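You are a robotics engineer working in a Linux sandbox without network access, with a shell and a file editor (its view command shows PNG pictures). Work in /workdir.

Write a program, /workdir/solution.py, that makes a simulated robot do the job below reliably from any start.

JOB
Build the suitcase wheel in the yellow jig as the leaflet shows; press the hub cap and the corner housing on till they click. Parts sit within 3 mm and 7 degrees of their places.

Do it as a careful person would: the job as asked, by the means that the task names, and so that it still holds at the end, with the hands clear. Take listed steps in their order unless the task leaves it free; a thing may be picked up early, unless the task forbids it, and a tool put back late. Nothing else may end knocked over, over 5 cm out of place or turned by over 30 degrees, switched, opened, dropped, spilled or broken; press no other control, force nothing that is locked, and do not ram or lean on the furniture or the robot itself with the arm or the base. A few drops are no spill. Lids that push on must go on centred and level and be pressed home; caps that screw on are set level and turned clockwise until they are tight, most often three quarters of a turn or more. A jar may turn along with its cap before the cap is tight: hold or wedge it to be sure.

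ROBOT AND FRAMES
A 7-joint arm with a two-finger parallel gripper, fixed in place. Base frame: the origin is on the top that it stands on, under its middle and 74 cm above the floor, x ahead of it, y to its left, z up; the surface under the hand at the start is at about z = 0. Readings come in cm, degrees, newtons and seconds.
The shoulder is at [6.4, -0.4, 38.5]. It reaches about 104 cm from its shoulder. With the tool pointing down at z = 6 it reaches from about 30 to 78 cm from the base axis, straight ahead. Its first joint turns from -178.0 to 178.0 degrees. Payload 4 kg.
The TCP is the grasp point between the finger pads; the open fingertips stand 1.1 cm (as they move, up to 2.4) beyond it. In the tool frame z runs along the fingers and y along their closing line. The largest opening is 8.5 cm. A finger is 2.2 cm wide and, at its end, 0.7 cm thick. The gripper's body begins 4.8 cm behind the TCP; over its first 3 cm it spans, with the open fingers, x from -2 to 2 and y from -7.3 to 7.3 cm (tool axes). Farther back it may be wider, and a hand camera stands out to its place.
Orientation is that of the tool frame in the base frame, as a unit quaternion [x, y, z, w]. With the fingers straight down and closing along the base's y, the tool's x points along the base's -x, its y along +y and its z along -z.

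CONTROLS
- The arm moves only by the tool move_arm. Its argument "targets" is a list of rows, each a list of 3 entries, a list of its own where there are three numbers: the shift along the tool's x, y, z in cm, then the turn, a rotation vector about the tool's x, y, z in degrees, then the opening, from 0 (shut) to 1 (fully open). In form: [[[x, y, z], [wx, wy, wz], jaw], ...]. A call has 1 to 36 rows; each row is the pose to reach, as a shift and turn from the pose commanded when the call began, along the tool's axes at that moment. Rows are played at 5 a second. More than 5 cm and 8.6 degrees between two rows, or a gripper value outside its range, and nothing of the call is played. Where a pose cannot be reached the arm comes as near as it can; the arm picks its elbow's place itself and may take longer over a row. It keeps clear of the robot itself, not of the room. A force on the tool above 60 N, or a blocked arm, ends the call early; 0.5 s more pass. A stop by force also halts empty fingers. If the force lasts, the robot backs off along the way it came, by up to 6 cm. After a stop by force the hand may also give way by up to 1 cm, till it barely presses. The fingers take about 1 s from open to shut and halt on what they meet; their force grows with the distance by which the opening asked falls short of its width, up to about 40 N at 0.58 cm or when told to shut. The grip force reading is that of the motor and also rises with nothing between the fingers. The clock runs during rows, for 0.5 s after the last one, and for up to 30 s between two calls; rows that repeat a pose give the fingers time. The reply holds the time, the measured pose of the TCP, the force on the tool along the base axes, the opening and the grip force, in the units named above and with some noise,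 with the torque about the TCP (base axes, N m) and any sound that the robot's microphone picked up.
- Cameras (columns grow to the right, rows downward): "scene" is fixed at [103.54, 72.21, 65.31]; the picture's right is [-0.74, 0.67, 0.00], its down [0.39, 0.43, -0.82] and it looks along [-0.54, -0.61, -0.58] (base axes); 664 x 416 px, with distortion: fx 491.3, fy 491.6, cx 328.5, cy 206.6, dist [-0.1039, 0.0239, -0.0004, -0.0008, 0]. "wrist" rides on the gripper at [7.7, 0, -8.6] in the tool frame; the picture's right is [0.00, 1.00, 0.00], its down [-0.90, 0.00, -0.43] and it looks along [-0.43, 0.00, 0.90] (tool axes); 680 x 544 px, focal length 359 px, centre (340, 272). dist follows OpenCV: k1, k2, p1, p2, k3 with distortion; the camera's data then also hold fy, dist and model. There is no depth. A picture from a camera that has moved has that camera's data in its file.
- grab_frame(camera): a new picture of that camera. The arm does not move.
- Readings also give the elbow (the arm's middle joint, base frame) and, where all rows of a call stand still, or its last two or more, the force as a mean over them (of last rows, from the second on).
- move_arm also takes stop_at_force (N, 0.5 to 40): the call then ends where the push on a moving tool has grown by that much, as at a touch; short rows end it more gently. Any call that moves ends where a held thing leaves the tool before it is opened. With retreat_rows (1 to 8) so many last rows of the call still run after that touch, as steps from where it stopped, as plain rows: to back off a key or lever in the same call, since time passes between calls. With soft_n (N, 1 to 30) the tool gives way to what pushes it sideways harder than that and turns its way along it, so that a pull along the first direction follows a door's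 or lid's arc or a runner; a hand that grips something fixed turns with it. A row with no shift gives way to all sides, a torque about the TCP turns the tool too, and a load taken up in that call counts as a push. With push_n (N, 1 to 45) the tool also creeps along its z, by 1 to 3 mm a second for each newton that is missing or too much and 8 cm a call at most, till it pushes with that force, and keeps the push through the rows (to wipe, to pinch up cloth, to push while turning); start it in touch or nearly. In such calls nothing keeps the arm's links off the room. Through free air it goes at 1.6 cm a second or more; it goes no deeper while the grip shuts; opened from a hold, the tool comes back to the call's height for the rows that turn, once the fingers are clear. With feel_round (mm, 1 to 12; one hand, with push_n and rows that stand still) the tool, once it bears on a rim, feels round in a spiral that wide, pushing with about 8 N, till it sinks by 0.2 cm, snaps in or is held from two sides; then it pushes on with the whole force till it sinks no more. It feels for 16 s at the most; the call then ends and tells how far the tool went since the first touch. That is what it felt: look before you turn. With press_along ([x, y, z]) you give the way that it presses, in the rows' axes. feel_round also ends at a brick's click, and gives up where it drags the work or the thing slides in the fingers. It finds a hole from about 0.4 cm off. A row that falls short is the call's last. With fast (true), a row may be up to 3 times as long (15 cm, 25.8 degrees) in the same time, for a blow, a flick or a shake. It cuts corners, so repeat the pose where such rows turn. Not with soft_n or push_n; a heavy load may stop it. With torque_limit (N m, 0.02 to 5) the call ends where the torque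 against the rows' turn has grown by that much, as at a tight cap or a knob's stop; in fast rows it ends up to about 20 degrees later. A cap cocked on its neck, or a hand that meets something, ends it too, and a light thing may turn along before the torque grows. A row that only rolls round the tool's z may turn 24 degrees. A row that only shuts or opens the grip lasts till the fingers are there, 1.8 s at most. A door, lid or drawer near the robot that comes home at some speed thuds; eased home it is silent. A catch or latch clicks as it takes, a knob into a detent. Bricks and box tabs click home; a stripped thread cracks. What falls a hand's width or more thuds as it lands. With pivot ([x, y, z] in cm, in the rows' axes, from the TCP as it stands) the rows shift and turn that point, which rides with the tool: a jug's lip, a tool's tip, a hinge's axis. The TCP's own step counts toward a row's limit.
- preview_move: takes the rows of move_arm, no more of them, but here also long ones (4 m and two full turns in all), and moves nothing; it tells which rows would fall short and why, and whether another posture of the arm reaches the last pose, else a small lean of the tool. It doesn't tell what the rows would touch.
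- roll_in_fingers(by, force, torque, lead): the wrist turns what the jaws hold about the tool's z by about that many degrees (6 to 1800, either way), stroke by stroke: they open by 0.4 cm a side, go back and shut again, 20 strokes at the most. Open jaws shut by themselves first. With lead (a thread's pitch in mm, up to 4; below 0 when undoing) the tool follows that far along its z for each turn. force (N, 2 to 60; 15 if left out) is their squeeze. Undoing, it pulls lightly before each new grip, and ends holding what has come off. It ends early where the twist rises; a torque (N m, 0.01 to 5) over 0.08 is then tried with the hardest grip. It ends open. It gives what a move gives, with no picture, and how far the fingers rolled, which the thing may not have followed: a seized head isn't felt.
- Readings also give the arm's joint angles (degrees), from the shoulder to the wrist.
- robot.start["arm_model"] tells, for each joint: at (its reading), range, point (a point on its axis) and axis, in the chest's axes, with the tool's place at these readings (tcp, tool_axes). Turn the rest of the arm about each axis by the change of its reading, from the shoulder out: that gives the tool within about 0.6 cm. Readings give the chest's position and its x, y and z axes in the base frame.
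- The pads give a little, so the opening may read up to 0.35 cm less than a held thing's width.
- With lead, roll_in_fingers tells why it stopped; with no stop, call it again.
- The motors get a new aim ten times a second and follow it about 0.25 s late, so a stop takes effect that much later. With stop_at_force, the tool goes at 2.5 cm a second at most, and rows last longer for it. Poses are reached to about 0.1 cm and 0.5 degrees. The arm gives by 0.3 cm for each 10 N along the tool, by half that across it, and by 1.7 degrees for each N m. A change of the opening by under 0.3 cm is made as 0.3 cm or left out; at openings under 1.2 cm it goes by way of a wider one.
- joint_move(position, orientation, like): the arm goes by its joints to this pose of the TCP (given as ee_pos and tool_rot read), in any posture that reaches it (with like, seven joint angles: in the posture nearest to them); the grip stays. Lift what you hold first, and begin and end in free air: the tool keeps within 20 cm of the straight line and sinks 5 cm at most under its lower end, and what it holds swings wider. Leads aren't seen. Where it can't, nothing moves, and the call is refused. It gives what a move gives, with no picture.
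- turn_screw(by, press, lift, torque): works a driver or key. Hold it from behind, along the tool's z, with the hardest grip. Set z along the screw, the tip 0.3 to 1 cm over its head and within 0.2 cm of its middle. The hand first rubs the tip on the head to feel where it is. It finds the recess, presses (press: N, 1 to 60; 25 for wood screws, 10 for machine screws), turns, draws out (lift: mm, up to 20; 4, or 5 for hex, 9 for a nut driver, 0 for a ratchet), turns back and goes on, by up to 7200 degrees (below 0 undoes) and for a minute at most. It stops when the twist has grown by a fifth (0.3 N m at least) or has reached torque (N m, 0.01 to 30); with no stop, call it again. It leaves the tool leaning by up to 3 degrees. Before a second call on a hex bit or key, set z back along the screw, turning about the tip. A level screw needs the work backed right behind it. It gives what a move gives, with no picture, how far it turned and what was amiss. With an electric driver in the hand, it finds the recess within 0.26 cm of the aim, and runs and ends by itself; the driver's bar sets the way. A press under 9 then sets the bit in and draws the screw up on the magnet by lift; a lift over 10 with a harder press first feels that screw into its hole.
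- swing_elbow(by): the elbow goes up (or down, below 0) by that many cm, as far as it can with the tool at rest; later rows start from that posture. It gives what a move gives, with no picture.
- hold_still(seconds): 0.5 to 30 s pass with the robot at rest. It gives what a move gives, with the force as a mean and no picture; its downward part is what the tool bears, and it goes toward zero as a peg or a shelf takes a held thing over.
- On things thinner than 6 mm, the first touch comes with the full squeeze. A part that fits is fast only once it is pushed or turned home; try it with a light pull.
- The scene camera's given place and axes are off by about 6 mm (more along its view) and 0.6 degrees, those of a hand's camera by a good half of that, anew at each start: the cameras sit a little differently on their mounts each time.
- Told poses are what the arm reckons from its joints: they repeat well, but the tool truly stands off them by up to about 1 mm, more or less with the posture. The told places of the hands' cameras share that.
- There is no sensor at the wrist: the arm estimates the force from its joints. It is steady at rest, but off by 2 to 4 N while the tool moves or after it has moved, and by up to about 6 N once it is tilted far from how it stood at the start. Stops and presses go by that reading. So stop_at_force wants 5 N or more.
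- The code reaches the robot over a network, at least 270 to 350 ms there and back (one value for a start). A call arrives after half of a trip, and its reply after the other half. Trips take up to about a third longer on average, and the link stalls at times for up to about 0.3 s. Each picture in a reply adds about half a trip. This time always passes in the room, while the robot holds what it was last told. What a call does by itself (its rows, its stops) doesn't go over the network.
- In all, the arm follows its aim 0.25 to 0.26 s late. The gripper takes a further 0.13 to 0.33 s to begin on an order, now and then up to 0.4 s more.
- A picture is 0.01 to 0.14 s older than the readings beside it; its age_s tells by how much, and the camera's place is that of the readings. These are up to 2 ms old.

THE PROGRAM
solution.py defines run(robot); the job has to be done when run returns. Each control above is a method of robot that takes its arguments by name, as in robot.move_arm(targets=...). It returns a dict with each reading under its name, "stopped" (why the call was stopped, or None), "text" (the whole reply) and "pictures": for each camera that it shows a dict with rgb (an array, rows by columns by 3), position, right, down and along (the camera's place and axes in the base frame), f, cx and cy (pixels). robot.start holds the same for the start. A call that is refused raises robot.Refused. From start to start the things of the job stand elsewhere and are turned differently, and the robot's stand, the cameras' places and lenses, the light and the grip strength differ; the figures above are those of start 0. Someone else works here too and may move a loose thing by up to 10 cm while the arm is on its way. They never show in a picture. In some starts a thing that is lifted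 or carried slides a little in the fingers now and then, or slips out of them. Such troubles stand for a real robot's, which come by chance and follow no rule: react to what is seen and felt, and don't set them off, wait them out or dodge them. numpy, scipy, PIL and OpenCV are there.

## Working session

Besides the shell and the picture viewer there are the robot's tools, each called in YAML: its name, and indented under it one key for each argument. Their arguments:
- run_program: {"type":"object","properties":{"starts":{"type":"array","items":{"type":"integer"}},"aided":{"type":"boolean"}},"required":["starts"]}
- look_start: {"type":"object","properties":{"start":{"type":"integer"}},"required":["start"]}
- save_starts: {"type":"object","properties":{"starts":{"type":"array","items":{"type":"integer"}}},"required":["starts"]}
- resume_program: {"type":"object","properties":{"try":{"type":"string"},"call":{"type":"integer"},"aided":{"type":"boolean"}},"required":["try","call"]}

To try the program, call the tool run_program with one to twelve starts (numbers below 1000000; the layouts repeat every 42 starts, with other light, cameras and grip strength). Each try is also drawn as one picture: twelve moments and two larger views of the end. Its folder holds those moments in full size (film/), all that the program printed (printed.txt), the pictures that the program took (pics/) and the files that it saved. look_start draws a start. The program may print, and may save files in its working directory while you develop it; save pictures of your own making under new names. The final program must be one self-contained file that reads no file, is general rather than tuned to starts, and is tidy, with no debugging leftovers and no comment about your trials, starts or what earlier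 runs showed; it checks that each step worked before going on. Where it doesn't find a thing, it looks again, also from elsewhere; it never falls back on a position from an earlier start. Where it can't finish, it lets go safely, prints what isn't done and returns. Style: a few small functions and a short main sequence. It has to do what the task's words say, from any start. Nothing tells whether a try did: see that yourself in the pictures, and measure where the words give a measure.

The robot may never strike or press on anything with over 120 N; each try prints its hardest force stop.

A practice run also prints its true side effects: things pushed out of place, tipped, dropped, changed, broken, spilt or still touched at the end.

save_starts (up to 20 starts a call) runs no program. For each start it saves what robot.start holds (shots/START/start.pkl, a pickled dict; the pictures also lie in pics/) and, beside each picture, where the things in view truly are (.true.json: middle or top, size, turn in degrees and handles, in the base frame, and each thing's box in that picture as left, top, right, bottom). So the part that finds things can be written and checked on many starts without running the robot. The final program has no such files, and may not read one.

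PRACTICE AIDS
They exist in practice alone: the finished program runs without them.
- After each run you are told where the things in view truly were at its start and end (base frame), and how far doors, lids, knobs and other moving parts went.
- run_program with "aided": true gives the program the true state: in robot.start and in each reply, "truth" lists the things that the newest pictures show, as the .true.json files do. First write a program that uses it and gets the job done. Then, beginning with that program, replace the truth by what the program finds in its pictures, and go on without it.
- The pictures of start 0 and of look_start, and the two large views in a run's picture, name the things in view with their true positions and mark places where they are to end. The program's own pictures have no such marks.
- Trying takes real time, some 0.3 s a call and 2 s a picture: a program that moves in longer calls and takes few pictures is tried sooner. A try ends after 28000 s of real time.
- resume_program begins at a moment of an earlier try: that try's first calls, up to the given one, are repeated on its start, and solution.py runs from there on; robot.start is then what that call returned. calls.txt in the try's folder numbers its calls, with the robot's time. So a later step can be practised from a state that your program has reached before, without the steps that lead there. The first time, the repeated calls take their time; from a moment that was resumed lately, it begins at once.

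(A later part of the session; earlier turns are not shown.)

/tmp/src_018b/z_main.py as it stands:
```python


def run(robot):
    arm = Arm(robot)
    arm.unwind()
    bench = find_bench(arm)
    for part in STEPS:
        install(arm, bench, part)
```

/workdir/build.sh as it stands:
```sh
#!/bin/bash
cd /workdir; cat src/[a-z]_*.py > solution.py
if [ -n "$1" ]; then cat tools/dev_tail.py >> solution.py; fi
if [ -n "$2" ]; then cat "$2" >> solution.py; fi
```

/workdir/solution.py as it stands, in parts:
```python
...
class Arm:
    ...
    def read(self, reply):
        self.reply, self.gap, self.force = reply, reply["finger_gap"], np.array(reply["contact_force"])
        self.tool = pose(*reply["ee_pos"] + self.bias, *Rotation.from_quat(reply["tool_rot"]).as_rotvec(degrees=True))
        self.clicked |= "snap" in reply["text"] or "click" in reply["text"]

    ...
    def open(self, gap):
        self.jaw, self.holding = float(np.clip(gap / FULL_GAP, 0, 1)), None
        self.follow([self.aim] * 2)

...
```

```bash
cd /workdir; cat src/g_work.py src/z_main.py
```

```text
# ---------------------------------------------------------------- looking round


def look_at(arm, target, distance, slant):
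    arm.follow(arc(polar(arm.aim), polar(camera_pose(target, distance, 0, slant))))
    return arm.look()


def scene_picture(arm):
    return Picture(arm.robot.grab_frame(camera="scene")["pictures"]["scene"])


def find_bench(arm):
    """Find the jig and the leaflet, and on the way learn how the camera sits on the hand."""
    scenes = [Picture(arm.robot.start["pictures"]["scene"]), scene_picture(arm)]
    spots = [apply(guess, (3.75, 0, 0)) for scene in scenes for guess in jig_guesses(scene)[:1]]
    spots += [apply(pose(SHOULDER[0], rz=turn), (50, 0, 0)) for turn in (15, 45, -15, -45, 75, -75)]
    mounts = [find_mount(arm.robot.start["pictures"]["wrist"], arm.robot.start["finger_gap"])]
    for spot in spots:
        picture = look_at(arm, spot, 46, 8)
        arm.table, picture.screens = picture.table, []
        mounts.append(find_mount(picture.data, arm.gap))
        arm.mount = best(mounts)[0]
        picture.camera = picture.tool @ arm.mount
        jig, match = find_jig(picture)
        if match > 0.5:
            leaflet, _ = best(find_leaflet(view, jig) for view in [*scenes, picture])
            return Bench(jig, leaflet)
    raise Trouble("the jig was not found")


def view(arm, bench, spot, distance, aside=0.0):
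    travel(arm, bench, viewpoint(bench, spot, distance, aside))
    return arm.look()


def survey_spots(bench):
    """Points to look at that together cover the table round the jig."""
    return [apply(pose(SHOULDER[0], rz=heading(bench.jig[:3, 3]) + turn), (radius, 0, 0))
            for turn in (0, 20, -20) for radius in (45, 70, 24)]


def hunt(arm, bench, part):
    """The pose of a part that may lie anywhere and any way up: each patch of its colour gets a close look."""
    spots, level, tried = survey_spots(bench), bench.jig[2, 3], []
    near = bench.astray.get(part, spots[0])
    arm.open(FULL_GAP)
    for middle in [(*near[:2], level)] + spots:
        for _, centre, _ in bench.strays(view(arm, bench, middle, 46), part, near)[:4]:
            if all(norm(centre - other) > 2 for other in tried):
                tried.append(centre)
                pictures = [view(arm, bench, (*centre, level + 1), 26, aside) for aside in (-5, 5)]
                outlines = [outline for outline, _, _ in bench.strays(pictures[0], part, centre)[:2]]
                place, match = best(recognise(pictures, part, outline, level) for outline in outlines)
                if match > 0.25:
                    return place
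    raise Trouble("it was not found")


def locate(arm, bench, part):
    """Where the part lies; the table is looked over until it turns up."""
    if part not in bench.astray:
        for spot in survey_spots(bench):
            if bench.places(part):
                return bench.places(part)[0][0]
            bench.notice(view(arm, bench, spot, 46))
    place = hunt(arm, bench, part)
    bench.astray[part] = place[:3, 3]
    return place


# ---------------------------------------------------------------- taking a part and putting it down


def measure(picture, part, place, slack):
    """The true pose of a part that lies near place."""
    guess = search(picture, part.shapes, [place], slack)
    return refine([picture], part.shapes, guess, (0.3, 0.3, 0.3, 0.4, 0.4, 3 * bool(part.grip)))


def track(arm, picture, part):
    """Measure the part's pose in the hand anew: it may have slid down between the pads, or moved freely."""
    picture.screens = [(pads(arm.gap), picture.tool)]
    place = picture.tool @ arm.held
    pivot = inv(place) @ pose(*apply(picture.tool, (0, 0, fingertip(arm.gap) - 0.3)), rz=yaw_of(picture.tool))
    tight, loose = (0.015, 0.015, 0.1, 0.2, 0.4, 0.2), (0.15, 0.02, 0.15, 0.3, 3, 0.3)
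    guesses = [(raised(place, -slide), tight, 0.03 * bool(slide)) for slide in (0, 0.25, 0.5, 0.8, 1.1, 1.5, -0.25, -0.5)]
    swung = [place @ pivot @ pose(0, 0, -slide, ry=turn) @ inv(pivot) for slide in (0, 0.5) for turn in range(-24, 25, 4)]
    guesses += [(guess, loose, 0.08) for guess in (place, search(picture, part.shapes, swung, 0.5))]
    fits = [(refine([picture], part.shapes, guess, spread, pivot), doubt) for guess, spread, doubt in guesses]
    arm.held, match = best((inv(picture.tool) @ place, match - doubt) for (place, match), doubt in fits)
    return match


def confirm(picture, part, place, slack):
    """The part's exact place, if it still lies where it was seen."""
    exact, match = measure(picture, part, place, slack)
    if match < 0.35 or lean_of(place) < 10 and marked(picture, part, exact) < 0.5:
        raise Trouble("it is no longer where it was seen")
    return exact


def approach(arm, bench, part):
    """Bring the open fingers round the part; returns its place and the grip."""
    place = locate(arm, bench, part)
    bench.forget(place)
    grip = plan_grip(bench, part, place)
    arm.open(opening(grip.width))
    travel(arm, bench, hover(place @ grip.tool))
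    picture = arm.look()
    if part not in bench.astray:
        bench.notice(picture)
    place = confirm(picture, part, place, 1)
    bench.forget(place)
    grip = plan_grip(bench, part, place)
    near = raised(place @ grip.tool, 0.6)
    if norm(coordinates(inv(arm.aim) @ near)[3:]) > 20:
        travel(arm, bench, hover(near))
    if not arm.follow(line(arm.aim, hover(near), 3) + line(hover(near), near, 0.5), stop_at_force=8):
        raise Trouble("the hand met something on its way down")
    return confirm(arm.look(), part, place, 0.4), grip


def take(arm, bench, part):
    """Pick the part up and return the grip. For the flat parts the fingertips feel for the table."""
    place, grip = approach(arm, bench, part)
    tool, feel = place @ grip.tool, part.band[0] == 0 and grip.rest is None
    start, end = raised(tool, 0.45), raised(tool, -0.7 * feel)
    if not arm.follow([start] * 2 + line(start, end, 0.12), stop_at_force=6):
        _log("TOUCH", part.name, "tilt %.0f" % slope_of(tool), (arm.tool - tool)[:3, 3], arm.force)
        arm.move(raised(tool, (arm.tool - tool)[2, 3] + 0.1))
    arm.open(0)
    bench.astray[part] = place[:3, 3]
    if abs(arm.gap - grip.width + 0.1) > 0.3:
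        raise Trouble("the fingers missed it")
    arm.holding, arm.held = grip.width, inv(raised(tool, (arm.tool - tool)[2, 3])) @ place
    track(arm, arm.look(), part)
    arm.move(raised(arm.aim, 2), step=0.5)
    return grip


def set_down(arm, bench, part, rest):
    """Put the held part on the table, turned like rest."""
    target = plan_rest(bench, part, arm, rest)
    travel(arm, bench, raised(target, 2))
    arm.follow(line(arm.aim, raised(target, -1), 0.15), stop_at_force=6)
    arm.move(raised(arm.tool, 0.08))
    _log("SET DOWN", part.name, (arm.tool - target)[:3, 3], "up", rest[2, :3], "slope %.0f" % slope_of(target))
    bench.astray[part] = (arm.tool @ arm.held)[:3, 3]
    arm.open(opening(arm.holding))
    arm.move(hover(arm.aim), step=1)


def fetch(arm, bench, part):
    """Take the part so that it can be mounted; one that has toppled is first turned upright on the table."""
    for _ in range(5):
        rest = take(arm, bench, part).rest
        if rest is None:
            return
        set_down(arm, bench, part, rest)
    raise Trouble("it does not come upright")


# ---------------------------------------------------------------- mounting a part


def sight_jig(bench, picture, carried):
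    picture.screens = picture.screens + carried + bench.stack()
    jig, match = refine([picture], JIG, bench.jig, (0.2, 0.2, 0.2, 0.3, 0.3, 0.3), reaches=(7, 5, 3, 2, 2))
    if match > 0.4:
        bench.jig = jig


def short_of(bench, part, seat, distance):
    """The part's pose at this distance from its seat, on the side from which it is put on."""
    return bench.jig @ pose(*np.multiply(part.side, distance)) @ seat


def offset_of(bench, part, place):
    return (inv(bench.jig) @ place)[:3, 3] - part.seat


def line_up(arm, bench, part, seat):
    """Bring the held part in front of its seat, looking at both."""
    for _ in range(5):
        picture = arm.look()
        if track(arm, picture, part) < 0.2:
            raise Trouble("it has shifted in the fingers")
        picture.screens = [(fingers(arm.gap), picture.tool)]
        sight_jig(bench, picture, [(part.shapes, picture.tool @ arm.held)])
        target = short_of(bench, part, seat, part.stroke + 0.7) @ inv(arm.held)
        error = coordinates(inv(arm.tool) @ target)
        if norm(error[:3]) < 0.3 and norm(error[3:]) < 1.5:
            break
        arm.move(target, step=1.5)


def thread(arm, bench, part, seat):
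    """Feed the part on as far as it goes lightly, and return how far it is from its seat.

    Where it butts against the tip, it is tried again a little aside."""
    across = np.eye(3)[np.equal(part.side, 0)]
    for aside in (0, 0), (0, 0), (0.13, 0), (-0.13, 0), (0, 0.13), (0, -0.13), (0.25, 0), (-0.25, 0):
        line_up(arm, bench, part, seat)
        start, end = (short_of(bench, part, pose(*aside @ across) @ seat, distance) @ inv(arm.held)
                      for distance in (part.stroke + 0.5, shortfall(part) - 0.5))
        arm.follow([start] * 2 + line(start, end, 0.2), stop_at_force=7)
        _log("ENDED AT", part.name, offset_of(bench, part, arm.tool @ arm.held), "stroke", part.stroke, "aside", aside)
        left = offset_of(bench, part, arm.tool @ arm.held) @ part.side
        if part is PIN or left < part.stroke - 0.2:
            return left
        arm.move(short_of(bench, part, seat, part.stroke + 0.7) @ inv(arm.held))
    raise Trouble("it does not go on")


def mount(arm, bench, part):
    """Put the held part on, push it on if it sits tight, and let go."""
    seat = plan_seat(bench, part, arm.held)
    before = short_of(bench, part, seat, part.stroke + 1.5)
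    travel(arm, bench, raised(before, max(0.0, 7.5 + part.height * (part is FORK) - before[2, 3])) @ inv(arm.held))
    arm.clicked = False
    left = thread(arm, bench, part, seat) - shortfall(part)
    if part.clicks or part is not PIN and left > 0.2:
        goal = short_of(bench, part, seat, shortfall(part)) @ inv(arm.held)
        arm.push(goal, -bench.jig[:3, :3] @ part.side, part.clicks)
        _log("PUSHED TO", offset_of(bench, part, arm.tool @ arm.held), arm.clicked)
    arm.open(part.width + 0.9)
    arm.move(raised(arm.aim, 7), step=1.5)


def press(arm, bench, part):
    """Press the part home with the fingertips, which pass on both sides of the pin."""
    gap = 0 if part.clicks else 0.95
    top = part.shapes[0].high if part is FORK else part.points[:, 2].max()
    tips = np.add(part.seat, (4.1, 0, -0.8) if part is HOUSING else (0, 0, top))
    goal = backed(bench.jig @ pose(*tips, rz=180 * (abs(polar(bench.jig @ FLIP)[5]) > 90)) @ FLIP, fingertip(gap))
    way = -bench.jig[:3, :3] @ part.side
    start = pose(*way * -(part.stroke + 0.8)) @ goal
    travel(arm, bench, raised(start, max(0.0, 11 - start[2, 3])))
    arm.open(gap)
    arm.follow(line(arm.aim, start, 1) + line(start, pose(*way * 0.3) @ goal, 0.25), stop_at_force=7)
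    _log("PRESS from", (arm.tool - goal)[:3, 3])
    arm.push(goal, way, part.clicks)
    _log("PRESSED to", (arm.tool - goal)[:3, 3], arm.clicked)
    if gap:
        arm.open(2.2)
    arm.move(pose(*way * -0.7) @ arm.aim)
    arm.move(raised(arm.aim, 7), step=1.5)


def seated(arm, bench, part):
    """Whether the part is seen to sit in its place, and was heard to click if it should."""
    picture, seat = arm.look(), pose(*part.seat)
    sight_jig(bench, picture, [(part.shapes, bench.jig @ seat)])
    picture.screens = [(fingers(arm.gap), picture.tool)]
    place, match = measure(picture, part, bench.jig @ seat, 0.3)
    _log("RESTS AT", offset_of(bench, part, place), round(match, 2), "lean %.1f" % lean_of(inv(bench.jig) @ place))
    if part is CAP:
        return arm.clicked and marked(picture, part, bench.jig @ seat) > 0.8
    return match > 0.4 and norm(offset_of(bench, part, place)) < 0.36 and (arm.clicked or not part.clicks)


def install(arm, bench, part):
    """Fetch one part, mount it, and press it home if it is not there yet."""
    fetch(arm, bench, part)
    mount(arm, bench, part)
    if shortfall(part) or not seated(arm, bench, part):
        if part is not PIN:
            press(arm, bench, part)
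        if not seated(arm, bench, part):
            raise Trouble("it does not sit in its place")
    bench.mounted.append(part)


def recover(arm, bench, part):
    """After a step that did not work: empty the hand, and see that the pin, which stands loose, has not toppled."""
    if arm.holding:
        set_down(arm, bench, part, part.rests[0])
    elif part in bench.astray:
        bench.astray[part] = arm.tool[:3, 3]
    arm.open(max(arm.gap, opening(part.width)))
    arm.move(raised(arm.aim, max(0.0, 14.5 - arm.aim[2, 3])))
    if bench.mounted == [PIN]:
        travel(arm, bench, viewpoint(bench, apply(bench.jig, (0, 0, 3)), 22))
        if not seated(arm, bench, PIN):
            bench.astray[bench.mounted.pop()] = bench.jig[:3, 3]


def assemble(arm, bench):
    """Mount the parts in the leaflet's order; a step that did not work is begun again."""
    for _ in range(10):
        try:
            for part in STEPS[len(bench.mounted):]:
                install(arm, bench, part)
            return
        except Trouble as trouble:
            print(f"{part.name}: {trouble}")
            _log("TROUBLE", trouble)
            recover(arm, bench, part)


def run(robot):
    arm = Arm(robot)
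    arm.unwind()
    bench = find_bench(arm)
    assemble(arm, bench)
```

```bash
cd /workdir; cat tools/dev_tail.py tools/x_drop.py tools/brief.py tools/show.py tools/replay.py tools/load.py; cat /tmp/x.py | tail -3
```

```text
# ======================= development harness (not part of the final program)
import pickle as _pickle, traceback as _tb
np.set_printoptions(precision=2, suppress=True, linewidth=200)
_LOG = []
_STATE = dict(n=0, pic=0, truth=None, live=True, ov=[])


def _log(*a):
    _LOG.append(" ".join(str(x) for x in a))


def _pack(reply):
    r = dict(reply)
    if r.get("pictures"):
        r["pictures"] = {c: {**p, "rgb": cv2.imencode(".png", p["rgb"], [cv2.IMWRITE_PNG_COMPRESSION, 1])[1]} for c, p in r["pictures"].items()}
    return r


class _Recorder:
    def __init__(self, robot):
        self._robot, self.start, self.Refused = robot, robot.start, robot.Refused
        self.calls = [("start", {}, _pack(robot.start))]

    def __getattr__(self, name):
        def call(**kw):
            try:
                r = getattr(self._robot, name)(**kw)
            except self.Refused as e:
                _log("REFUSED", name, e); self.calls.append((name, kw, str(e))); raise
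            _STATE["n"] += 1
            if _STATE["live"]:
                self.calls.append((name, kw, _pack(r)))
            if name == "grab_frame":
                _STATE["pic"] += 1; _STATE["truth"] = r.get("truth")
                _log(f"#{_STATE['n']} picture {_STATE['pic']} {kw['camera']}")
                if r.get("truth") and _STATE.get("jig") is not None:
                    near = [t for t in r["truth"] if "centre" in t and norm(np.array(t["centre"][:2]) - _STATE["jig"][:2, 3]) < 9]
                    if near: _log("   truth", "; ".join(f"{t['name'].split()[-1]} {t['centre']} t{t.get('tilt')} {t.get('foot_top_z')}" for t in near))
            elif "ee_pos" in r:
                extra = [l for l in r["text"].split("\n") if l.split(":")[0] not in ("clock", "ee_pos", "tool_rot", "contact_force", "mean force", "torque", "finger_gap", "gripper_force", "joint angles", "elbow", "joints allow a turn about the tool's z of", "chest position", "chest axes")]
                opts = {k: v for k, v in kw.items() if k != "targets"}
                _log(f"#{_STATE['n']} {name[:4]} n={len(kw.get('targets', []))} t={r['clock']} p={r['ee_pos']} F={r['contact_force']} gap={r['finger_gap']} el={r['elbow'][2]:.0f} q7={r['joint angles'][6]:.0f}", opts or "", " | ".join(extra).replace("the force on the tool changed by as much as was asked; the commanded pose now lies on the row's line, as far along as the tool got", "touch")[:300])
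            return r
        return call


def overlay(picture,things,zoom=None,size=600,base=None):
    """things: list of (shapes, place). zoom: None or (centre pixel, half size)"""
    img=np.clip(picture.tones*np.array([190,185,170]),0,255).astype(np.uint8)[...,::-1].copy()
    pts=[]
    for shapes,place in things:
        _,px,_=visible_edges(picture,shapes,inv(picture.camera)@place,spacing=3)
        pts.append(px)
    if zoom is None: c=np.array([340,272]); h=340; 
    elif zoom=='auto':
        a=pts[0] if len(pts[0]) else np.array([[340.,272]])
        c=(a.min(0)+a.max(0))/2; h=max(25,(a.max(0)-a.min(0)).max()*0.75)
    else: c,h=np.array(zoom[0]),zoom[1]
    k=size/(2*h)
    M=np.array([[k,0,size/2-k*c[0]],[0,k,size/2-k*c[1]]])
    out=cv2.warpAffine(img,M,(size,size),flags=cv2.INTER_CUBIC)
    cols=[(0,255,0),(255,0,255),(255,255,0),(0,128,255)]
    for i,px in enumerate(pts):
        for p in px@M[:,:2].T+M[:,2]:
            cv2.circle(out,(int(p[0]*16),int(p[1]*16)),12,cols[i%4],-1,cv2.LINE_AA,4)
    return out


def _wrap(name, after):
    inner = globals()[name]

    def outer(*a, **k):
        r = inner(*a, **k)
        after(r, *a, **k)
        return r
    globals()[name] = outer


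def _tile(picture, things, text, zoom="auto"):
    img = overlay(picture, things, zoom, 320)
    cv2.putText(img, f"{_STATE['pic']} {text}", (3, 14), 0, 0.45, (0, 255, 255), 1)
    _STATE["ov"].append(img)


def _m(r, picture, part, place, slack):
    _log("   measure", part.name, r[0][:3, 3], "d", r[0][:3, 3] - place[:3, 3], "tilt", r[0][:2, 2] * 57.3, "m %.2f" % r[1])
    _tile(picture, [(part.shapes, r[0])], "meas %.2f" % r[1])


def _t(r, arm, picture, part):
    old = _STATE.get("held", (None, None))
    old = old[1] if old[0] is part else arm.held
    _STATE["held"] = part, arm.held
    _log("   track", part.name, arm.held[:3, 3], "d", coordinates(arm.held @ inv(old))[3:], arm.held[:3, 3] - old[:3, 3], "m %.2f" % r)
    _tile(picture, [(part.shapes, picture.tool @ arm.held)], "track %.2f" % r)


def _r(r, pictures, part, outline, level):
    _log("RECOGNISED", part.name, r[0][:3, 3], "up", r[0][2, :3], "low %.2f" % (apply(r[0], part.points)[:, 2].min() - level), "m %.2f" % r[1])
    _STATE.setdefault("rec", []).append(dict(part=part.name, outline=outline, level=level, result=r, truth=_STATE["truth"], pic=_STATE["pic"],
        pictures=[(_pack({"pictures": {"w": p.data}})["pictures"]["w"], p.table, p.tool, p.camera) for p in pictures]))
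    _pickle.dump(_STATE["rec"], open("rec.pkl", "wb")) if _STATE["live"] else None
    for picture in pictures:
        _tile(picture, [(part.shapes, r[0])], "recog %.2f" % r[1])


def _j(r, bench, picture, carried):
    _STATE["jig"] = bench.jig
    _log("   jig", bench.jig[:3, 3], "yaw %.2f" % yaw_of(bench.jig), bench.jig[:2, 2] * 57.3, "m %.2f" % refine([picture], JIG, bench.jig, [1e-3] * 6, reaches=(2,))[1])
    _tile(picture, [(JIG, bench.jig)], "jig", ((340, 300), 230))


def _g(r, bench, part, place):
    _log("   grip", part.name, "at", place[:3, 3], "lean %.0f" % lean_of(place), "polar", polar(place @ r.tool), "" if r.rest is None else f"-> up {r.rest[2, :3]} slope {slope_of(r.rest @ r.tool):.0f}")


_wrap("recognise", _r); _wrap("measure", _m); _wrap("track", _t); _wrap("sight_jig", _j); _wrap("plan_grip", _g)
_wrap("plan_seat", lambda r, bench, part, held: _log("   seat", "tool yaw in jig %.0f" % yaw_of(r @ inv(held)), polar(bench.jig @ r @ inv(held))))
_follow = Arm.follow


def _f(self, path, **options):
    try:
        r = _follow(self, path, **options)
    except Trouble:
        _LOG[-1] += " err=lost"; raise
    e = coordinates(inv(path[-1]) @ self.tool)
    _LOG[-1] += f" err={((self.tool - path[-1])[:3, 3] * 100).round().astype(int).tolist()} {norm(e[3:]):.1f}"
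    return r


Arm.follow = _f
_notice = Bench.notice


def _n(self, picture):
    _notice(self, picture)
    _log("   notice", "; ".join(f"{k.name.split()[-1]}{p[:2, 3].round(1)}{m:.2f}" for k, v in self.loose.items() for p, m in v))


Bench.notice = _n
_run = run


def run(robot):
    rec = _Recorder(robot)
    try:
        _run(rec)
    except Exception:
        _log(_tb.format_exc()); print(_tb.format_exc()[-300:])
    finally:
        if _STATE["live"]:
            open("log.txt", "w").write("\n".join(_LOG) + "\n")
            _pickle.dump(rec.calls, open("calls.pkl", "wb"))
            ov = _STATE["ov"]
            for k in range(0, len(ov), 20):
                page = (ov[k:k + 20] + [np.zeros_like(ov[0])] * 20)[:min(20, (len(ov) - k + 4) // 5 * 5)]
                cv2.imwrite(f"ov{k // 20}.jpg", np.vstack([np.hstack(page[i:i + 5]) for i in range(0, len(page), 5)]))


# ---- drop experiment: drop each part on its way, then recover it and put it down again
def _drop(robot, arm, bench, part, rng):
    target = raised(bench.jig @ plan_seat(bench, part, arm.held) @ inv(arm.held), 6)
    up, over = (raised(place, max(0.0, 14.5 - place[2, 3])) for place in (arm.aim, target))
    path = line(arm.aim, up, 3) + arc(polar(up), polar(over))
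    k = int(rng.integers(2, len(path) - 1))
    path = path[:k + 2] + [path[:k + 2][-1]] * 2
    rows = [coordinates(inv(arm.aim) @ p) for p in path]
    wide = min(1.0, (part.width + 1.5) / FULL_GAP)
    arm.read(robot.move_arm(targets=[[r[:3].tolist(), r[3:].tolist(), wide if i >= k - 1 else 0.0] for i, r in enumerate(rows)]))
    arm.aim, arm.jaw, arm.holding = path[-1], wide, None
    bench.astray[part] = arm.tool[:3, 3]
    _log("DROPPED", part.name, "row", k, "of", len(path), "at", path[k][:3, 3])


def _run(robot):
    rng = np.random.default_rng(int(abs(robot.start["ee_pos"][0] * 100)) + SEED)
    arm = Arm(robot)
    arm.unwind()
    bench = find_bench(arm)
    for part in ORDER:
        try:
            fetch(arm, bench, part)
            _drop(robot, arm, bench, part, rng)
            place = hunt(arm, bench, part)
            if not RECOVER:
                bench.places(part).append((place, 0.01))
                continue
            fetch(arm, bench, part)
            _log("RECOVERED", part.name)
            set_down(arm, bench, part, part.rests[0])
            bench.places(part).append((pose(*bench.astray[part]), 0.01))
        except Trouble as t:
            _log("TROUBLE", part.name, t)
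            recover(arm, bench, part)
import sys,re,glob
# one line per part: how it went
for f in sys.argv[1:]:
    print(f)
    out='';F=0;n=0
    for l in open(f+'/log.txt'):
        l=l.rstrip()
        m=re.search(r'F=\[(.*?)\]',l)
        if m: F=max(F,max(abs(float(x)) for x in m.group(1).split(',')))
        if 'snap' in l and m: out+=f" snap{max(abs(float(x)) for x in m.group(1).split(',')):.0f}"
        v=re.search(r'\[(.*?)\]',l); c=lambda:",".join(f"{float(x)*100:.0f}" for x in v.group(1).split())
        if l.startswith('ENDED'): 
            name=l[9:l.index('[')].split(); out+=f" | {name[0][0]}{name[-1][:3]} E{c()}"
        elif l.startswith('PUSHED'): out+=f" P{c()} F{F:.0f}"; F=0
        elif l.startswith('PRESSED'): out+=f" PR{c()} F{F:.0f}"; F=0
        elif l.startswith('RESTS'): out+=f" R{c()} m{l.split(']')[1].split()[0]}"
        elif l.startswith('TROUBLE'): out+=" !"+l[8:25]
    print(out)
import sys,re
# compact view of a run log: python tools/show.py folder [from] [to] [-a]
f=sys.argv[1]; args=[a for a in sys.argv[2:] if a[0]!='-']; lo=int(args[0]) if args else 0; hi=int(args[1]) if len(args)>1 else 10**9
full='-a' in sys.argv
n=0; run=[]
def flush():
    global run
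    if run: print(f"   push#{run[0][0]}", " ".join(f"{z}/{F}" for _,z,F in run)); run=[]
for l in open(f+'/log.txt'):
    l=re.sub(r"\|? ?stops so far: \d+ ?\|?","",l.rstrip()); m=re.match(r'#(\d+)',l)
    if m: n=int(m.group(1))
    if not lo<=n<=hi: continue
    if "picture" in l[:14] or (l.startswith("   truth") and "-t" not in sys.argv): continue
    mm=re.match(r'#\d+ move n=(\d+) t=\S+ p=\[(.*?)\] F=\[(.*?)\] gap=(\S+) el=\S+ q7=\S+ (\{.*?\})? ?(.*?) ?err=(.*)',l)
    if mm and not full:
        F=[float(x) for x in mm.group(3).split(',')]; p=[float(x) for x in mm.group(2).split(',')]
        if mm.group(1)=="1" and not mm.group(6).strip(): run.append((n,"%.2f"%p[2],"%.0f"%max(F,key=abs))); continue
        if not mm.group(6).strip() or mm.group(6).strip().endswith('touch'): continue
    flush()
    if not full and (l.startswith('   notice') or l.startswith('   jig')) and '-n' not in sys.argv: continue
    print(l[:260])
flush()
# replay a recorded run through a given solution file and capture the arguments of chosen functions
import pickle,cv2,numpy as np,copy
class Fake:
    class Refused(Exception): pass
    class End(BaseException): pass
    def __init__(s,calls): s.calls=calls; s.start=calls[0][2]; s.i=0
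    def __getattr__(s,name):
        def call(**kw):
            s.i+=1
            if s.i>=len(s.calls) or s.calls[s.i][0]!=name: raise Fake.End()
            return s.calls[s.i][2]
        return call
def capture(folder,names,limit=None):
    calls=load_calls(folder)
    ns={'__name__':'x'}; exec(compile(open(folder+'/solution.py').read(),'sol','exec'),ns)
    ns['_STATE']['live']=False; ns['_tile']=lambda *a,**k:None; ns['print']=lambda *a,**k:None
    got=[]
    for n in names:
        def mk(n,inner):
            def f(*a,**k):
                before=[copy.copy(x) if type(x).__name__ in('Arm','Picture','Bench') else x for x in a]
                r=inner(*a,**k); got.append((n,before,r,fake.i))
                if limit and len(got)>=limit: raise Fake.End()
                return r
            return f
        ns[n]=mk(n,ns[n])
    fake=Fake(calls)
    try: ns['run'](fake)
    except Fake.End: pass
    return got,ns
import glob,pickle,json,time,sys
sys.path.insert(0,'/workdir/tools')
for _f in sorted(glob.glob('/workdir/src/[a-z]_*.py')): exec(compile(open(_f).read(),_f,'exec'))
from mont import mont
np.set_printoptions(precision=2,suppress=True,linewidth=200)
exec(open('/workdir/tools/draw.py').read())
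def load_calls(folder):
    calls=pickle.load(open(folder+'/calls.pkl','rb'))
    for _,_,r in calls:
        if isinstance(r,dict) and r.get('pictures'):
            for p in r['pictures'].values(): p['rgb']=cv2.imdecode(p['rgb'],1)
    return calls
            _log("TROUBLE", part.name, t)
            recover(arm, bench, part)
SEED, RECOVER, ORDER = 1, False, [PIN, HOUSING, FORK, LOWER_BEARING, CAP]
```

```bash
cd /workdir; ./build.sh dev; python -c "
import ast;ast.parse(open('solution.py').read())"; cp -r src /tmp/src_020
```

```text
(no output)
```

run_program:
  starts: [7,10,1,2,25,4]

```text
start 7: the program ran to its end; ended at 423 s after 243 calls; force stops 0; side effects: none; picture: runs/020_start7/film.png
truly, at the start (base frame, cm): axle pin middle [63.5, 10.6, 2.7], turned -41.0 degrees; spinner wheel middle [70.2, 13.0, 0.7], turned -165.0 degrees; ball bearing middle [54.8, 29.9, 0.3], turned 113.0 degrees; wheel fork middle [81.4, 13.7, 2.5], turned 50.0 degrees; ball bearing middle [50.7, 30.9, 0.3], turned 56.0 degrees; spinner wheel middle [42.5, 15.0, 0.7], turned -177.0 degrees; hub cap middle [47.9, 41.9, 0.6], turned -101.0 degrees; corner housing middle [37.9, 4.2, 2.8], turned -163.0 degrees; wheel leaflet middle [61.8, -11.5, 13.3], turned -178.0 degrees
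truly, at the end (base frame, cm): spinner wheel middle [61.0, 21.9, 2.1], turned -175.0 degrees; wheel fork middle [58.5, 21.1, 3.6], turned -20.0 degrees; spinner wheel middle [61.1, 21.9, 5.2], turned 165.0 degrees; hub cap middle [61.1, 21.9, 6.4], turned -139.0 degrees; corner housing middle [54.9, 20.9, 3.6], turned 0.0 degrees; fork board middle [83.6, 16.1, 1.3], turned -147.0 degrees; wheel leaflet middle [61.8, -11.5, 13.3], turned -178.0 degrees

start 10: the program ran to its end; ended at 369 s after 138 calls; force stops 0; side effects: none; picture: runs/020_start10/film.png
truly, at the start (base frame, cm): axle pin middle [74.1, -3.8, 2.7], turned 153.0 degrees; spinner wheel middle [63.0, -1.0, 0.7], turned 7.0 degrees; ball bearing middle [43.5, 15.5, 0.3], turned -82.0 degrees; wheel fork middle [81.2, 7.0, 2.5], turned 15.0 degrees; ball bearing middle [68.4, 16.6, 0.3], turned -6.0 degrees; spinner wheel middle [32.8, 23.4, 0.7], turned 170.0 degrees; hub cap middle [52.5, 2.4, 0.6], turned -133.0 degrees; corner housing middle [41.3, -0.5, 2.8], turned -115.0 degrees; wheel leaflet middle [58.4, -19.6, 13.3], turned 170.0 degrees
truly, at the end (base frame, cm): axle pin middle [66.0, 4.2, 0.6], turned -51.0 degrees; spinner wheel middle [63.0, -1.0, 0.7], turned 7.0 degrees; ball bearing middle [43.5, 15.5, 0.3], turned -82.0 degrees; wheel fork middle [81.2, 7.0, 2.5], turned 15.0 degrees; ball bearing middle [68.4, 16.6, 0.3], turned -6.0 degrees; spinner wheel middle [32.8, 23.4, 0.7], turned 170.0 degrees; hub cap middle [52.5, 2.4, 0.6], turned -133.0 degrees; corner housing middle [41.3, -0.5, 2.8], turned -115.0 degrees; wheel leaflet middle [58.4, -19.6, 13.3], turned 170.0 degrees; fork board middle [84.4, 7.7, 1.3], turned 178.0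 degrees
axle pin: it slipped out of the fingers
axle pin: it is no longer where it was seen
axle pin: it is no longer where it was seen
axle pin: it is no longer where it was seen
axle pin: it is no longer where it was seen
axle pin: it is no longer where it was seen
axle pin: it is no longer where it was seen
axle pin: it is no longer where it was seen
axle pin: the fingers missed it
axle pin: it is no longer where it was seen

start 1: the program ran to its end; ended at 553 s after 183 calls; force stops 0; side effects: none; picture: runs/020_start1/film.png
truly, at the start (base frame, cm): axle pin middle [63.1, 30.0, 2.7], turned -1.0 degrees; spinner wheel middle [73.3, 16.0, 0.7], turned 6.0 degrees; ball bearing middle [46.3, 34.3, 0.3], turned -141.0 degrees; wheel fork middle [57.3, 8.3, 2.5], turned 19.0 degrees; ball bearing middle [23.9, 30.4, 0.3], turned -158.0 degrees; spinner wheel middle [35.1, 31.5, 0.7], turned 161.0 degrees; hub cap middle [51.1, 35.4, 0.6], turned 22.0 degrees; corner housing middle [27.6, 13.8, 2.8], turned -156.0 degrees; wheel leaflet middle [47.8, -10.2, 13.3], turned 179.0 degrees; fork board middle [60.5, 9.2, 1.3], turned -178.0 degrees
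truly, at the end (base frame, cm): axle pin middle [46.6, 7.5, 0.6], turned -69.0 degrees; spinner wheel middle [73.3, 16.0, 0.7], turned 6.0 degrees; ball bearing middle [46.3, 34.3, 0.3], turned -141.0 degrees; wheel fork middle [57.3, 8.3, 2.5], turned 19.0 degrees; ball bearing middle [23.9, 30.4, 0.3], turned -158.0 degrees; spinner wheel middle [35.1, 31.5, 0.7], turned 161.0 degrees; hub cap middle [51.1, 35.4, 0.6], turned 22.0 degrees; corner housing middle [27.6, 13.8, 2.8], turned -156.0 degrees; fork board middle [60.5, 9.2, 1.3], turned -178.0 degrees; wheel leaflet middle [47.8, -10.2, 13.3], turned 179.0 degrees
axle pin: it slipped out of the fingers
axle pin: the hand met something on its way down
axle pin: it is no longer where it was seen
axle pin: the hand has no room to get there
axle pin: it is no longer where it was seen
axle pin: the hand has no room to get there
axle pin: it is no longer where it was seen
axle pin: it is no longer where it was seen
axle pin: the hand has no room to get there
axle pin: it is no longer where it was seen

start 2: the program ran to its end; ended at 376 s after 148 calls; force stops 0; side effects: none; picture: runs/020_start2/film.png
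truly, at the start (base frame, cm): axle pin middle [60.2, 4.3, 2.7], turned 10.0 degrees; spinner wheel middle [42.2, -23.2, 0.7], turned -3.0 degrees; ball bearing middle [43.5, -16.6, 0.3], turned 35.0 degrees; wheel fork middle [23.7, 1.8, 2.5], turned -142.0 degrees; ball bearing middle [76.0, 8.4, 0.3], turned -58.0 degrees; spinner wheel middle [69.9, -16.0, 0.7], turned -22.0 degrees; hub cap middle [57.7, -15.3, 0.6], turned -8.0 degrees; corner housing middle [67.8, 2.6, 2.8], turned 41.0 degrees
truly, at the end (base frame, cm): axle pin middle [41.5, -7.2, 1.8], turned -112.0 degrees; spinner wheel middle [42.2, -23.2, 0.7], turned -3.0 degrees; ball bearing middle [43.5, -16.6, 0.3], turned 35.0 degrees; wheel fork middle [23.7, 1.8, 2.5], turned -142.0 degrees; ball bearing middle [76.0, 8.4, 0.3], turned -58.0 degrees; spinner wheel middle [69.9, -16.0, 0.7], turned -22.0 degrees; hub cap middle [57.7, -15.3, 0.6], turned -8.0 degrees; corner housing middle [67.8, 2.6, 2.8], turned 41.0 degrees; fork board middle [21.0, -0.1, 1.3], turned 21.0 degrees; wheel leaflet middle [42.9, 19.9, 13.3], turned -2.0 degrees
axle pin: it does not sit in its place
axle pin: the hand has no room to get there
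axle pin: the hand has no room to get there
axle pin: the hand has no room to get there
axle pin: it is no longer where it was seen
axle pin: it is no longer where it was seen
axle pin: it is no longer where it was seen
axle pin: it is no longer where it was seen
axle pin: it is no longer where it was seen
axle pin: it is no longer where it was seen

start 25: the program ran to its end; ended at 297 s after 112 calls; force stops 0; side effects: none; picture: runs/020_start25/film.png
truly, at the start (base frame, cm): axle pin middle [40.4, 30.5, 2.7], turned -76.0 degrees; spinner wheel middle [31.4, 28.7, 0.7], turned -177.0 degrees; ball bearing middle [50.7, 11.4, 0.3], turned -25.0 degrees; wheel fork middle [29.7, 11.2, 2.5], turned -97.0 degrees; ball bearing middle [65.8, 28.7, 0.3], turned -152.0 degrees; spinner wheel middle [53.7, 38.4, 0.7], turned 17.0 degrees; hub cap middle [60.9, 44.5, 0.6], turned 97.0 degrees; corner housing middle [47.3, 45.1, 2.8], turned 82.0 degrees; wheel leaflet middle [20.4, 43.2, 13.3], turned 49.0 degrees
truly, at the end (base frame, cm): axle pin middle [42.9, 26.2, 1.2], turned -117.0 degrees; spinner wheel middle [31.4, 28.7, 0.7], turned -177.0 degrees; ball bearing middle [50.7, 11.4, 0.3], turned -25.0 degrees; wheel fork middle [29.7, 11.2, 2.5], turned -97.0 degrees; ball bearing middle [65.8, 28.7, 0.3], turned -152.0 degrees; spinner wheel middle [53.7, 38.4, 0.7], turned 17.0 degrees; hub cap middle [60.9, 44.5, 0.6], turned 97.0 degrees; corner housing middle [47.3, 45.1, 2.8], turned 82.0 degrees; fork board middle [29.2, 8.0, 1.3], turned 66.0 degrees; wheel leaflet middle [20.4, 43.2, 13.3], turned 49.0 degrees
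axle pin: it slipped out of the fingers
axle pin: it is no longer where it was seen
axle pin: it is no longer where it was seen
axle pin: it is no longer where it was seen
axle pin: it is no longer where it was seen
axle pin: the hand has no room to get there
axle pin: the hand has no room to get there
axle pin: the hand has no room to get there
axle pin: the hand has no room to get there
axle pin: the hand has no room to get there

start 4: the program ran to its end; ended at 399 s after 227 calls; force stops 0; side effects: none; picture: runs/020_start4/film.png
truly, at the start (base frame, cm): axle pin middle [52.8, 39.7, 2.7], turned -25.0 degrees; spinner wheel middle [39.7, 39.1, 0.7], turned 4.0 degrees; ball bearing middle [61.3, 57.0, 0.3], turned -18.0 degrees; wheel fork middle [73.9, 35.3, 2.5], turned 55.0 degrees; ball bearing middle [33.5, 28.3, 0.3], turned 37.0 degrees; spinner wheel middle [37.3, 6.3, 0.7], turned -151.0 degrees; hub cap middle [65.0, 22.0, 0.6], turned 38.0 degrees; corner housing middle [53.6, 10.2, 2.8], turned -76.0 degrees
truly, at the end (base frame, cm): spinner wheel middle [55.9, 30.4, 2.1], turned -2.0 degrees; wheel fork middle [54.7, 28.1, 3.6], turned -14.0 degrees; spinner wheel middle [55.9, 30.4, 5.2], turned -115.0 degrees; hub cap middle [56.0, 30.5, 6.4], turned 64.0 degrees; corner housing middle [52.3, 25.3, 3.6], turned 45.0 degrees; fork board middle [75.9, 37.9, 1.3], turned -142.0 degrees; wheel leaflet middle [73.8, 1.9, 13.3], turned -141.0 degrees
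upper bearing: it is no longer where it was seen
```

```bash
cd /workdir; for s in 10 1; do echo == $s; python tools/show.py runs/020_start$s 0 24 -a | cut -c1-230 | head -50; done
```

```text
== 10
#1 move n=2 t=1.1 p=[49.08, 12.03, 35.0] F=[-0.1, 0.6, -1.4] gap=8.52 el=75 q7=140   err=[-3, 0, 0] 0.1
#2 move n=24 t=6.8 p=[49.13, 12.05, 35.0] F=[-0.1, 0.4, 0.6] gap=8.52 el=77 q7=-6   err=[3, 2, 0] 0.3
#4 move n=3 t=9.4 p=[58.34, 13.77, 35.0] F=[-1.2, -0.2, -0.6] gap=8.52 el=77 q7=-6   err=[-5, 2, -4] 0.3
#6 move n=7 t=13.8 p=[47.28, 8.92, 33.38] F=[0.6, -1.2, 0.4] gap=8.52 el=80 q7=-4   err=[-1, 1, -1] 0.5
   notice housing[43.5  0.8]0.69; cap[52.7  2.4]0.69; bearing[43.7 15.5]0.59; bearing[68.6 16.5]0.46; wheel[63.2 -1. ]0.75; pin[74.2 -3.9]0.54
   grip axle pin at [74.24 -3.86  0.08] lean 0 polar [68.35 -3.23  5.45 -0.   -0.    3.23]
#8 move n=2 t=17.0 p=[47.3, 8.93, 33.36] F=[0.5, -1.4, 1.0] gap=2.56 el=80 q7=-4   err=[1, 2, -3] 0.4
#9 move n=14 t=20.6 p=[74.18, -3.84, 10.92] F=[0.7, -0.1, 0.4] gap=2.56 el=54 q7=0   err=[4, 4, -4] 0.3
   notice housing[43.5  0.8]0.69; cap[52.7  2.4]0.69; bearing[43.7 15.5]0.59; bearing[68.7 16.5]0.50; wheel[63.2 -1. ]0.75; fork[84.   7.7]0.52; pin[74.2 -3.8]0.45
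   measure axle pin [74.18 -3.81 -0.1 ] d [-0.06  0.05 -0.18] tilt [0.17 0.02] m 0.76
   grip axle pin at [74.18 -3.81 -0.1 ] lean 0 polar [68.3  -3.2   5.27 -0.03  0.17  3.2 ]
#11 move n=12 t=26.5 p=[74.15, -3.79, 5.91] F=[-0.1, 1.8, 0.8] gap=2.56 el=51 q7=0 {'stop_at_force': 8}  err=[9, 4, 7] 0.1
   measure axle pin [74.19 -3.82 -0.04] d [ 0.01 -0.01  0.06] tilt [0.14 0.08] m 0.69
#13 move n=6 t=29.1 p=[74.03, -3.81, 5.27] F=[-0.3, 1.9, 1.0] gap=2.56 el=50 q7=0 {'stop_at_force': 6}  err=[-4, 2, -4] 0.2
#14 move n=2 t=30.9 p=[74.05, -3.8, 5.3] F=[-0.1, 1.7, 1.4] gap=0.6 el=50 q7=0   err=[-1, 2, 0] 0.2
   track axle pin [-0.01  0.    5.31] d [ 0.  0. -0.] [0. 0. 0.] m 0.60
#16 move n=5 t=33.4 p=[74.03, -3.76, 7.34] F=[-0.3, -1.4, -0.6] gap=0.6 el=52 q7=0   err=[-2, 6, 4] 0.2
   seat tool yaw in jig -180 [ 56.46  12.17   6.57  -0.17  -0.37 -12.28]
#17 move n=11 t=35.7 p=[65.91, 7.24, 14.54] F=[-0.3, 0.2, 0.3] gap=0.0 el=63 q7=-11  heard: thud | stopped in row 8: the held thing left the tool; the commanded pose is now the measured one err=lost
TROUBLE it slipped out of the fingers
#18 move n=2 t=37.3 p=[65.91, 7.26, 14.5] F=[0.6, 0.0, 0.3] gap=2.6 el=63 q7=-11   err=[0, 2, -4] 0.2
#19 move n=2 t=38.5 p=[65.91, 7.26, 14.5] F=[0.2, -0.2, 0.0] gap=2.6 el=63 q7=-11   err=[0, 1, -3] 0.2
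#20 move n=2 t=40.7 p=[65.91, 7.26, 14.59] F=[0.6, -0.1, -0.1] gap=8.52 el=63 q7=-11   err=[0, 1, 7] 0.2
#21 move n=8 t=43.2 p=[63.24, 6.85, 33.49] F=[-1.0, -0.5, -0.7] gap=8.52 el=75 q7=-4   err=[-1, -7, 0] 0.2
#23 move n=9 t=46.3 p=[60.16, 15.64, 15.45] F=[-1.9, -0.4, 0.5] gap=8.52 el=70 q7=-16   err=[1, 1, -1] 0.2
== 1
#1 move n=2 t=1.2 p=[44.87, 10.09, 37.12] F=[0.0, 0.0, 0.0] gap=8.53 el=78 q7=150   err=[0, -1, 1] 0.0
#2 move n=24 t=6.9 p=[44.87, 10.07, 37.12] F=[-0.8, 0.8, -0.6] gap=8.53 el=79 q7=-3   err=[0, -3, 1] 0.3
#4 move n=5 t=10.8 p=[53.64, 23.29, 35.05] F=[0.1, -1.1, -1.3] gap=8.53 el=78 q7=-7   err=[-1, -3, 1] 0.2
#6 move n=6 t=15.9 p=[44.73, 17.15, 33.43] F=[-1.3, 0.4, -0.3] gap=8.53 el=80 q7=-5   err=[0, 4, 2] 0.4
   notice housing[29.7 13.6]0.73; wheel[34.8 31.7]0.73; cap[50.8 35.5]0.66; bearing[46.  34.4]0.63; wheel[73.  16.1]0.49; fork[59.6  9.3]0.60; pin[62.8 30. ]0.46
   grip axle pin at [62.81 30.04  0.13] lean 0 polar [64.26 27.87  5.5  -0.   -0.    2.13]
#8 move n=2 t=19.5 p=[44.73, 17.14, 33.42] F=[-0.7, -0.1, -0.7] gap=2.6 el=80 q7=-5   err=[0, 2, 0] 0.2
#9 move n=12 t=22.9 p=[62.9, 29.93, 11.0] F=[0.5, -0.3, 0.0] gap=2.6 el=58 q7=-4   err=[3, -3, 2] 0.2
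   notice housing[29.7 13.6]0.73; wheel[34.8 31.7]0.73; cap[50.8 35.5]0.66; bearing[46.  34.4]0.63; wheel[73.2 16.2]0.34; fork[59.6  9.3]0.60; pin[62.9 30. ]0.40
   measure axle pin [62.88 30.04 -0.03] d [ 0.07  0.   -0.16] tilt [0.32 0.  ] m 0.75
   grip axle pin at [62.88 30.04 -0.03] lean 0 polar [64.35 27.83  5.34  0.15  0.29  2.17]
#11 move n=12 t=27.0 p=[62.94, 29.93, 5.91] F=[-1.1, -1.0, -0.6] gap=2.6 el=54 q7=-4 {'stop_at_force': 8}  err=[-4, -1, 0] 0.3
   measure axle pin [62.91 30.05  0.02] d [0.04 0.02 0.05] tilt [ 0.42 -0.07] m 0.71
#13 move n=6 t=29.7 p=[63.03, 29.94, 5.39] F=[0.0, 0.8, -0.1] gap=2.6 el=54 q7=-4 {'stop_at_force': 6}  err=[2, 0, 4] 0.1
#14 move n=2 t=31.8 p=[63.03, 29.94, 5.39] F=[0.0, 0.9, -0.1] gap=0.6 el=54 q7=-4   err=[1, 0, 3] 0.3
   track axle pin [ 0.01 -0.    5.41] d [-0.  0.  0.] [0. 0. 0.] m 0.57
#16 move n=5 t=34.5 p=[62.99, 29.95, 7.33] F=[0.1, 0.1, -3.3] gap=0.6 el=55 q7=-4   err=[-3, 1, -4] 0.3
   seat tool yaw in jig 180 [ 54.36  23.9    6.74  -0.01   0.03 -23.97]
#17 move n=10 t=37.3 p=[55.73, 21.93, 12.88] F=[-1.1, -1.2, 0.7] gap=0.0 el=66 q7=-29  stopped in row 10: the held thing left the tool; the commanded pose is now the measured one err=lost
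TROUBLE it slipped out of the fingers
#18 move n=2 t=39.2 p=[55.73, 21.93, 12.87] F=[-1.0, -1.0, 0.7] gap=2.6 el=66 q7=-29   err=[0, 0, -1] 0.1
#19 move n=2 t=40.5 p=[55.79, 21.87, 14.51] F=[-0.6, -0.5, -0.4] gap=2.6 el=67 q7=-29   err=[6, -6, 4] 0.1
#20 move n=2 t=42.8 p=[55.78, 21.88, 14.48] F=[-0.8, -0.5, -0.4] gap=8.47 el=67 q7=-29   err=[3, -3, 0] 0.1
#21 move n=9 t=45.5 p=[53.28, 20.82, 33.53] F=[-0.4, 0.2, -1.2] gap=8.47 el=77 q7=-7   err=[0, -2, 1] 0.2
#23 move n=8 t=48.7 p=[49.58, 23.18, 15.54] F=[-0.9, -0.3, 0.9] gap=8.47 el=72 q7=-22   err=[1, 3, 5] 0.3
```

```bash
cd /workdir; diff /tmp/src_018b/g_work.py src/g_work.py | grep -n "def " | head -50; sed -n '/^def approach/,/^def sight_jig/p' /tmp/src_018b/g_work.py; sed -n '/^def grip_pose/,/^def shortfall/p' /tmp/src_018b/f_plan.py
```

```text
2:> def view(arm, bench, spot, distance, aside=0.0):
7:> def survey_spots(bench):
13:> def hunt(arm, bench, part):
59:< def track(arm, picture, part, held):
62:> def track(arm, picture, part):
77:< def confirm(bench, picture, part, place, slack):
79:> def confirm(picture, part, place, slack):
152:> def set_down(arm, bench, part, rest):
164:> def fetch(arm, bench, part):
177:< def line_up(arm, bench, part, held, seat):
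180:> def line_up(arm, bench, part, seat):
196:< def thread(arm, bench, part, held, seat):
199:> def thread(arm, bench, part, seat):
221:< def mount(arm, bench, part, held):
223:> def mount(arm, bench, part):
274:> def recover(arm, bench, part):
288:> def assemble(arm, bench):
def approach(arm, bench, part):
    """Bring the open fingers round the part; returns the part's place and the tool's pose in its frame."""
    place = locate(arm, bench, part)
    grip = plan_grip(bench, part, place)
    arm.open(opening(part))
    travel(arm, bench, raised(place @ grip, 11 - (place @ grip)[2, 3]))
    picture = arm.look()
    bench.notice(picture)
    place = confirm(bench, picture, part, place, 1)
    grip = plan_grip(bench, part, place)
    above = raised(place @ grip, 11 - (place @ grip)[2, 3])
    if not arm.follow(line(arm.aim, above, 3) + line(above, raised(place @ grip, 0.6), 0.5), stop_at_force=8):
        bench.forget(part, place)
        raise Trouble("the hand met something on its way down")
    return confirm(bench, arm.look(), part, place, 0.4), grip


def take(arm, bench, part):
    """Pick the part up and return its pose in the hand. For the flat parts the fingertips feel for the table."""
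    place, grip = approach(arm, bench, part)
    feel = part.band[0] == 0
    start, end = raised(place @ grip, 0.45), raised(place @ grip, -0.7 * feel)
    if not arm.follow([start] * 2 + line(start, end, 0.12), stop_at_force=6):
        _log("TOUCH", part.name, "tilt %.0f" % lean_of(grip @ FLIP), (arm.tool - place @ grip)[:3, 3], arm.force)
        arm.move(raised(place @ grip, (arm.tool - place @ grip)[2, 3] + 0.1))
    arm.open(0)
    bench.forget(part, place)
    if abs(arm.gap - part.width + 0.1) > 0.3:
        raise Trouble("the fingers missed it")
    arm.holding = part
    held, _ = track(arm, arm.look(), part, inv(raised(grip, (arm.tool - place @ grip)[2, 3])))
    arm.move(raised(arm.aim, 2), step=0.5)
    return held


# ---------------------------------------------------------------- mounting a part


def sight_jig(bench, picture, carried):
def grip_pose(part, turn, tilt):
    """The tool in the part's frame, with the lowest corner of the pads at the foot of the part's band."""
    x, y, direction = part.grip or (0, 0, 0)
    low, high = part.band
    slope = np.tan(np.radians(abs(tilt))) + 1e-6
    corner = max(0.3, min(1.1 * np.hypot(1, slope) - (high - low) * slope, 0.4 * (high - low) / slope))
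    side = 1 if tilt >= 0 else -1
    return (pose(x, y, low, rz=direction + turn) @ pose(-side * corner) @ FLIP @ pose(ry=tilt)
            @ pose(side * 1.1, 0, -fingertip(part.width)))


def opening(part):
    return max(part.width + 1.6, 2.6)


def plan_grip(bench, part, place):
    """The tool pose in the part's frame from which to take it."""
    options = []
    for turn in range(0, 360, 180 if part.grip else 10):
        for tilt in (0, 5, 10, 15, 20, 25, 30, 35, 40, 45, -5, -10, -15, -20, -25):
            grip = grip_pose(part, turn, tilt)
            cost = abs(tilt) / 5 + (polar(place @ grip)[5] / 50) ** 2
            options.append((cost, place @ grip, grip))
    return roomiest(options, opening(part), bench.obstacles(but=place), 1.0)


def shortfall(part):
```

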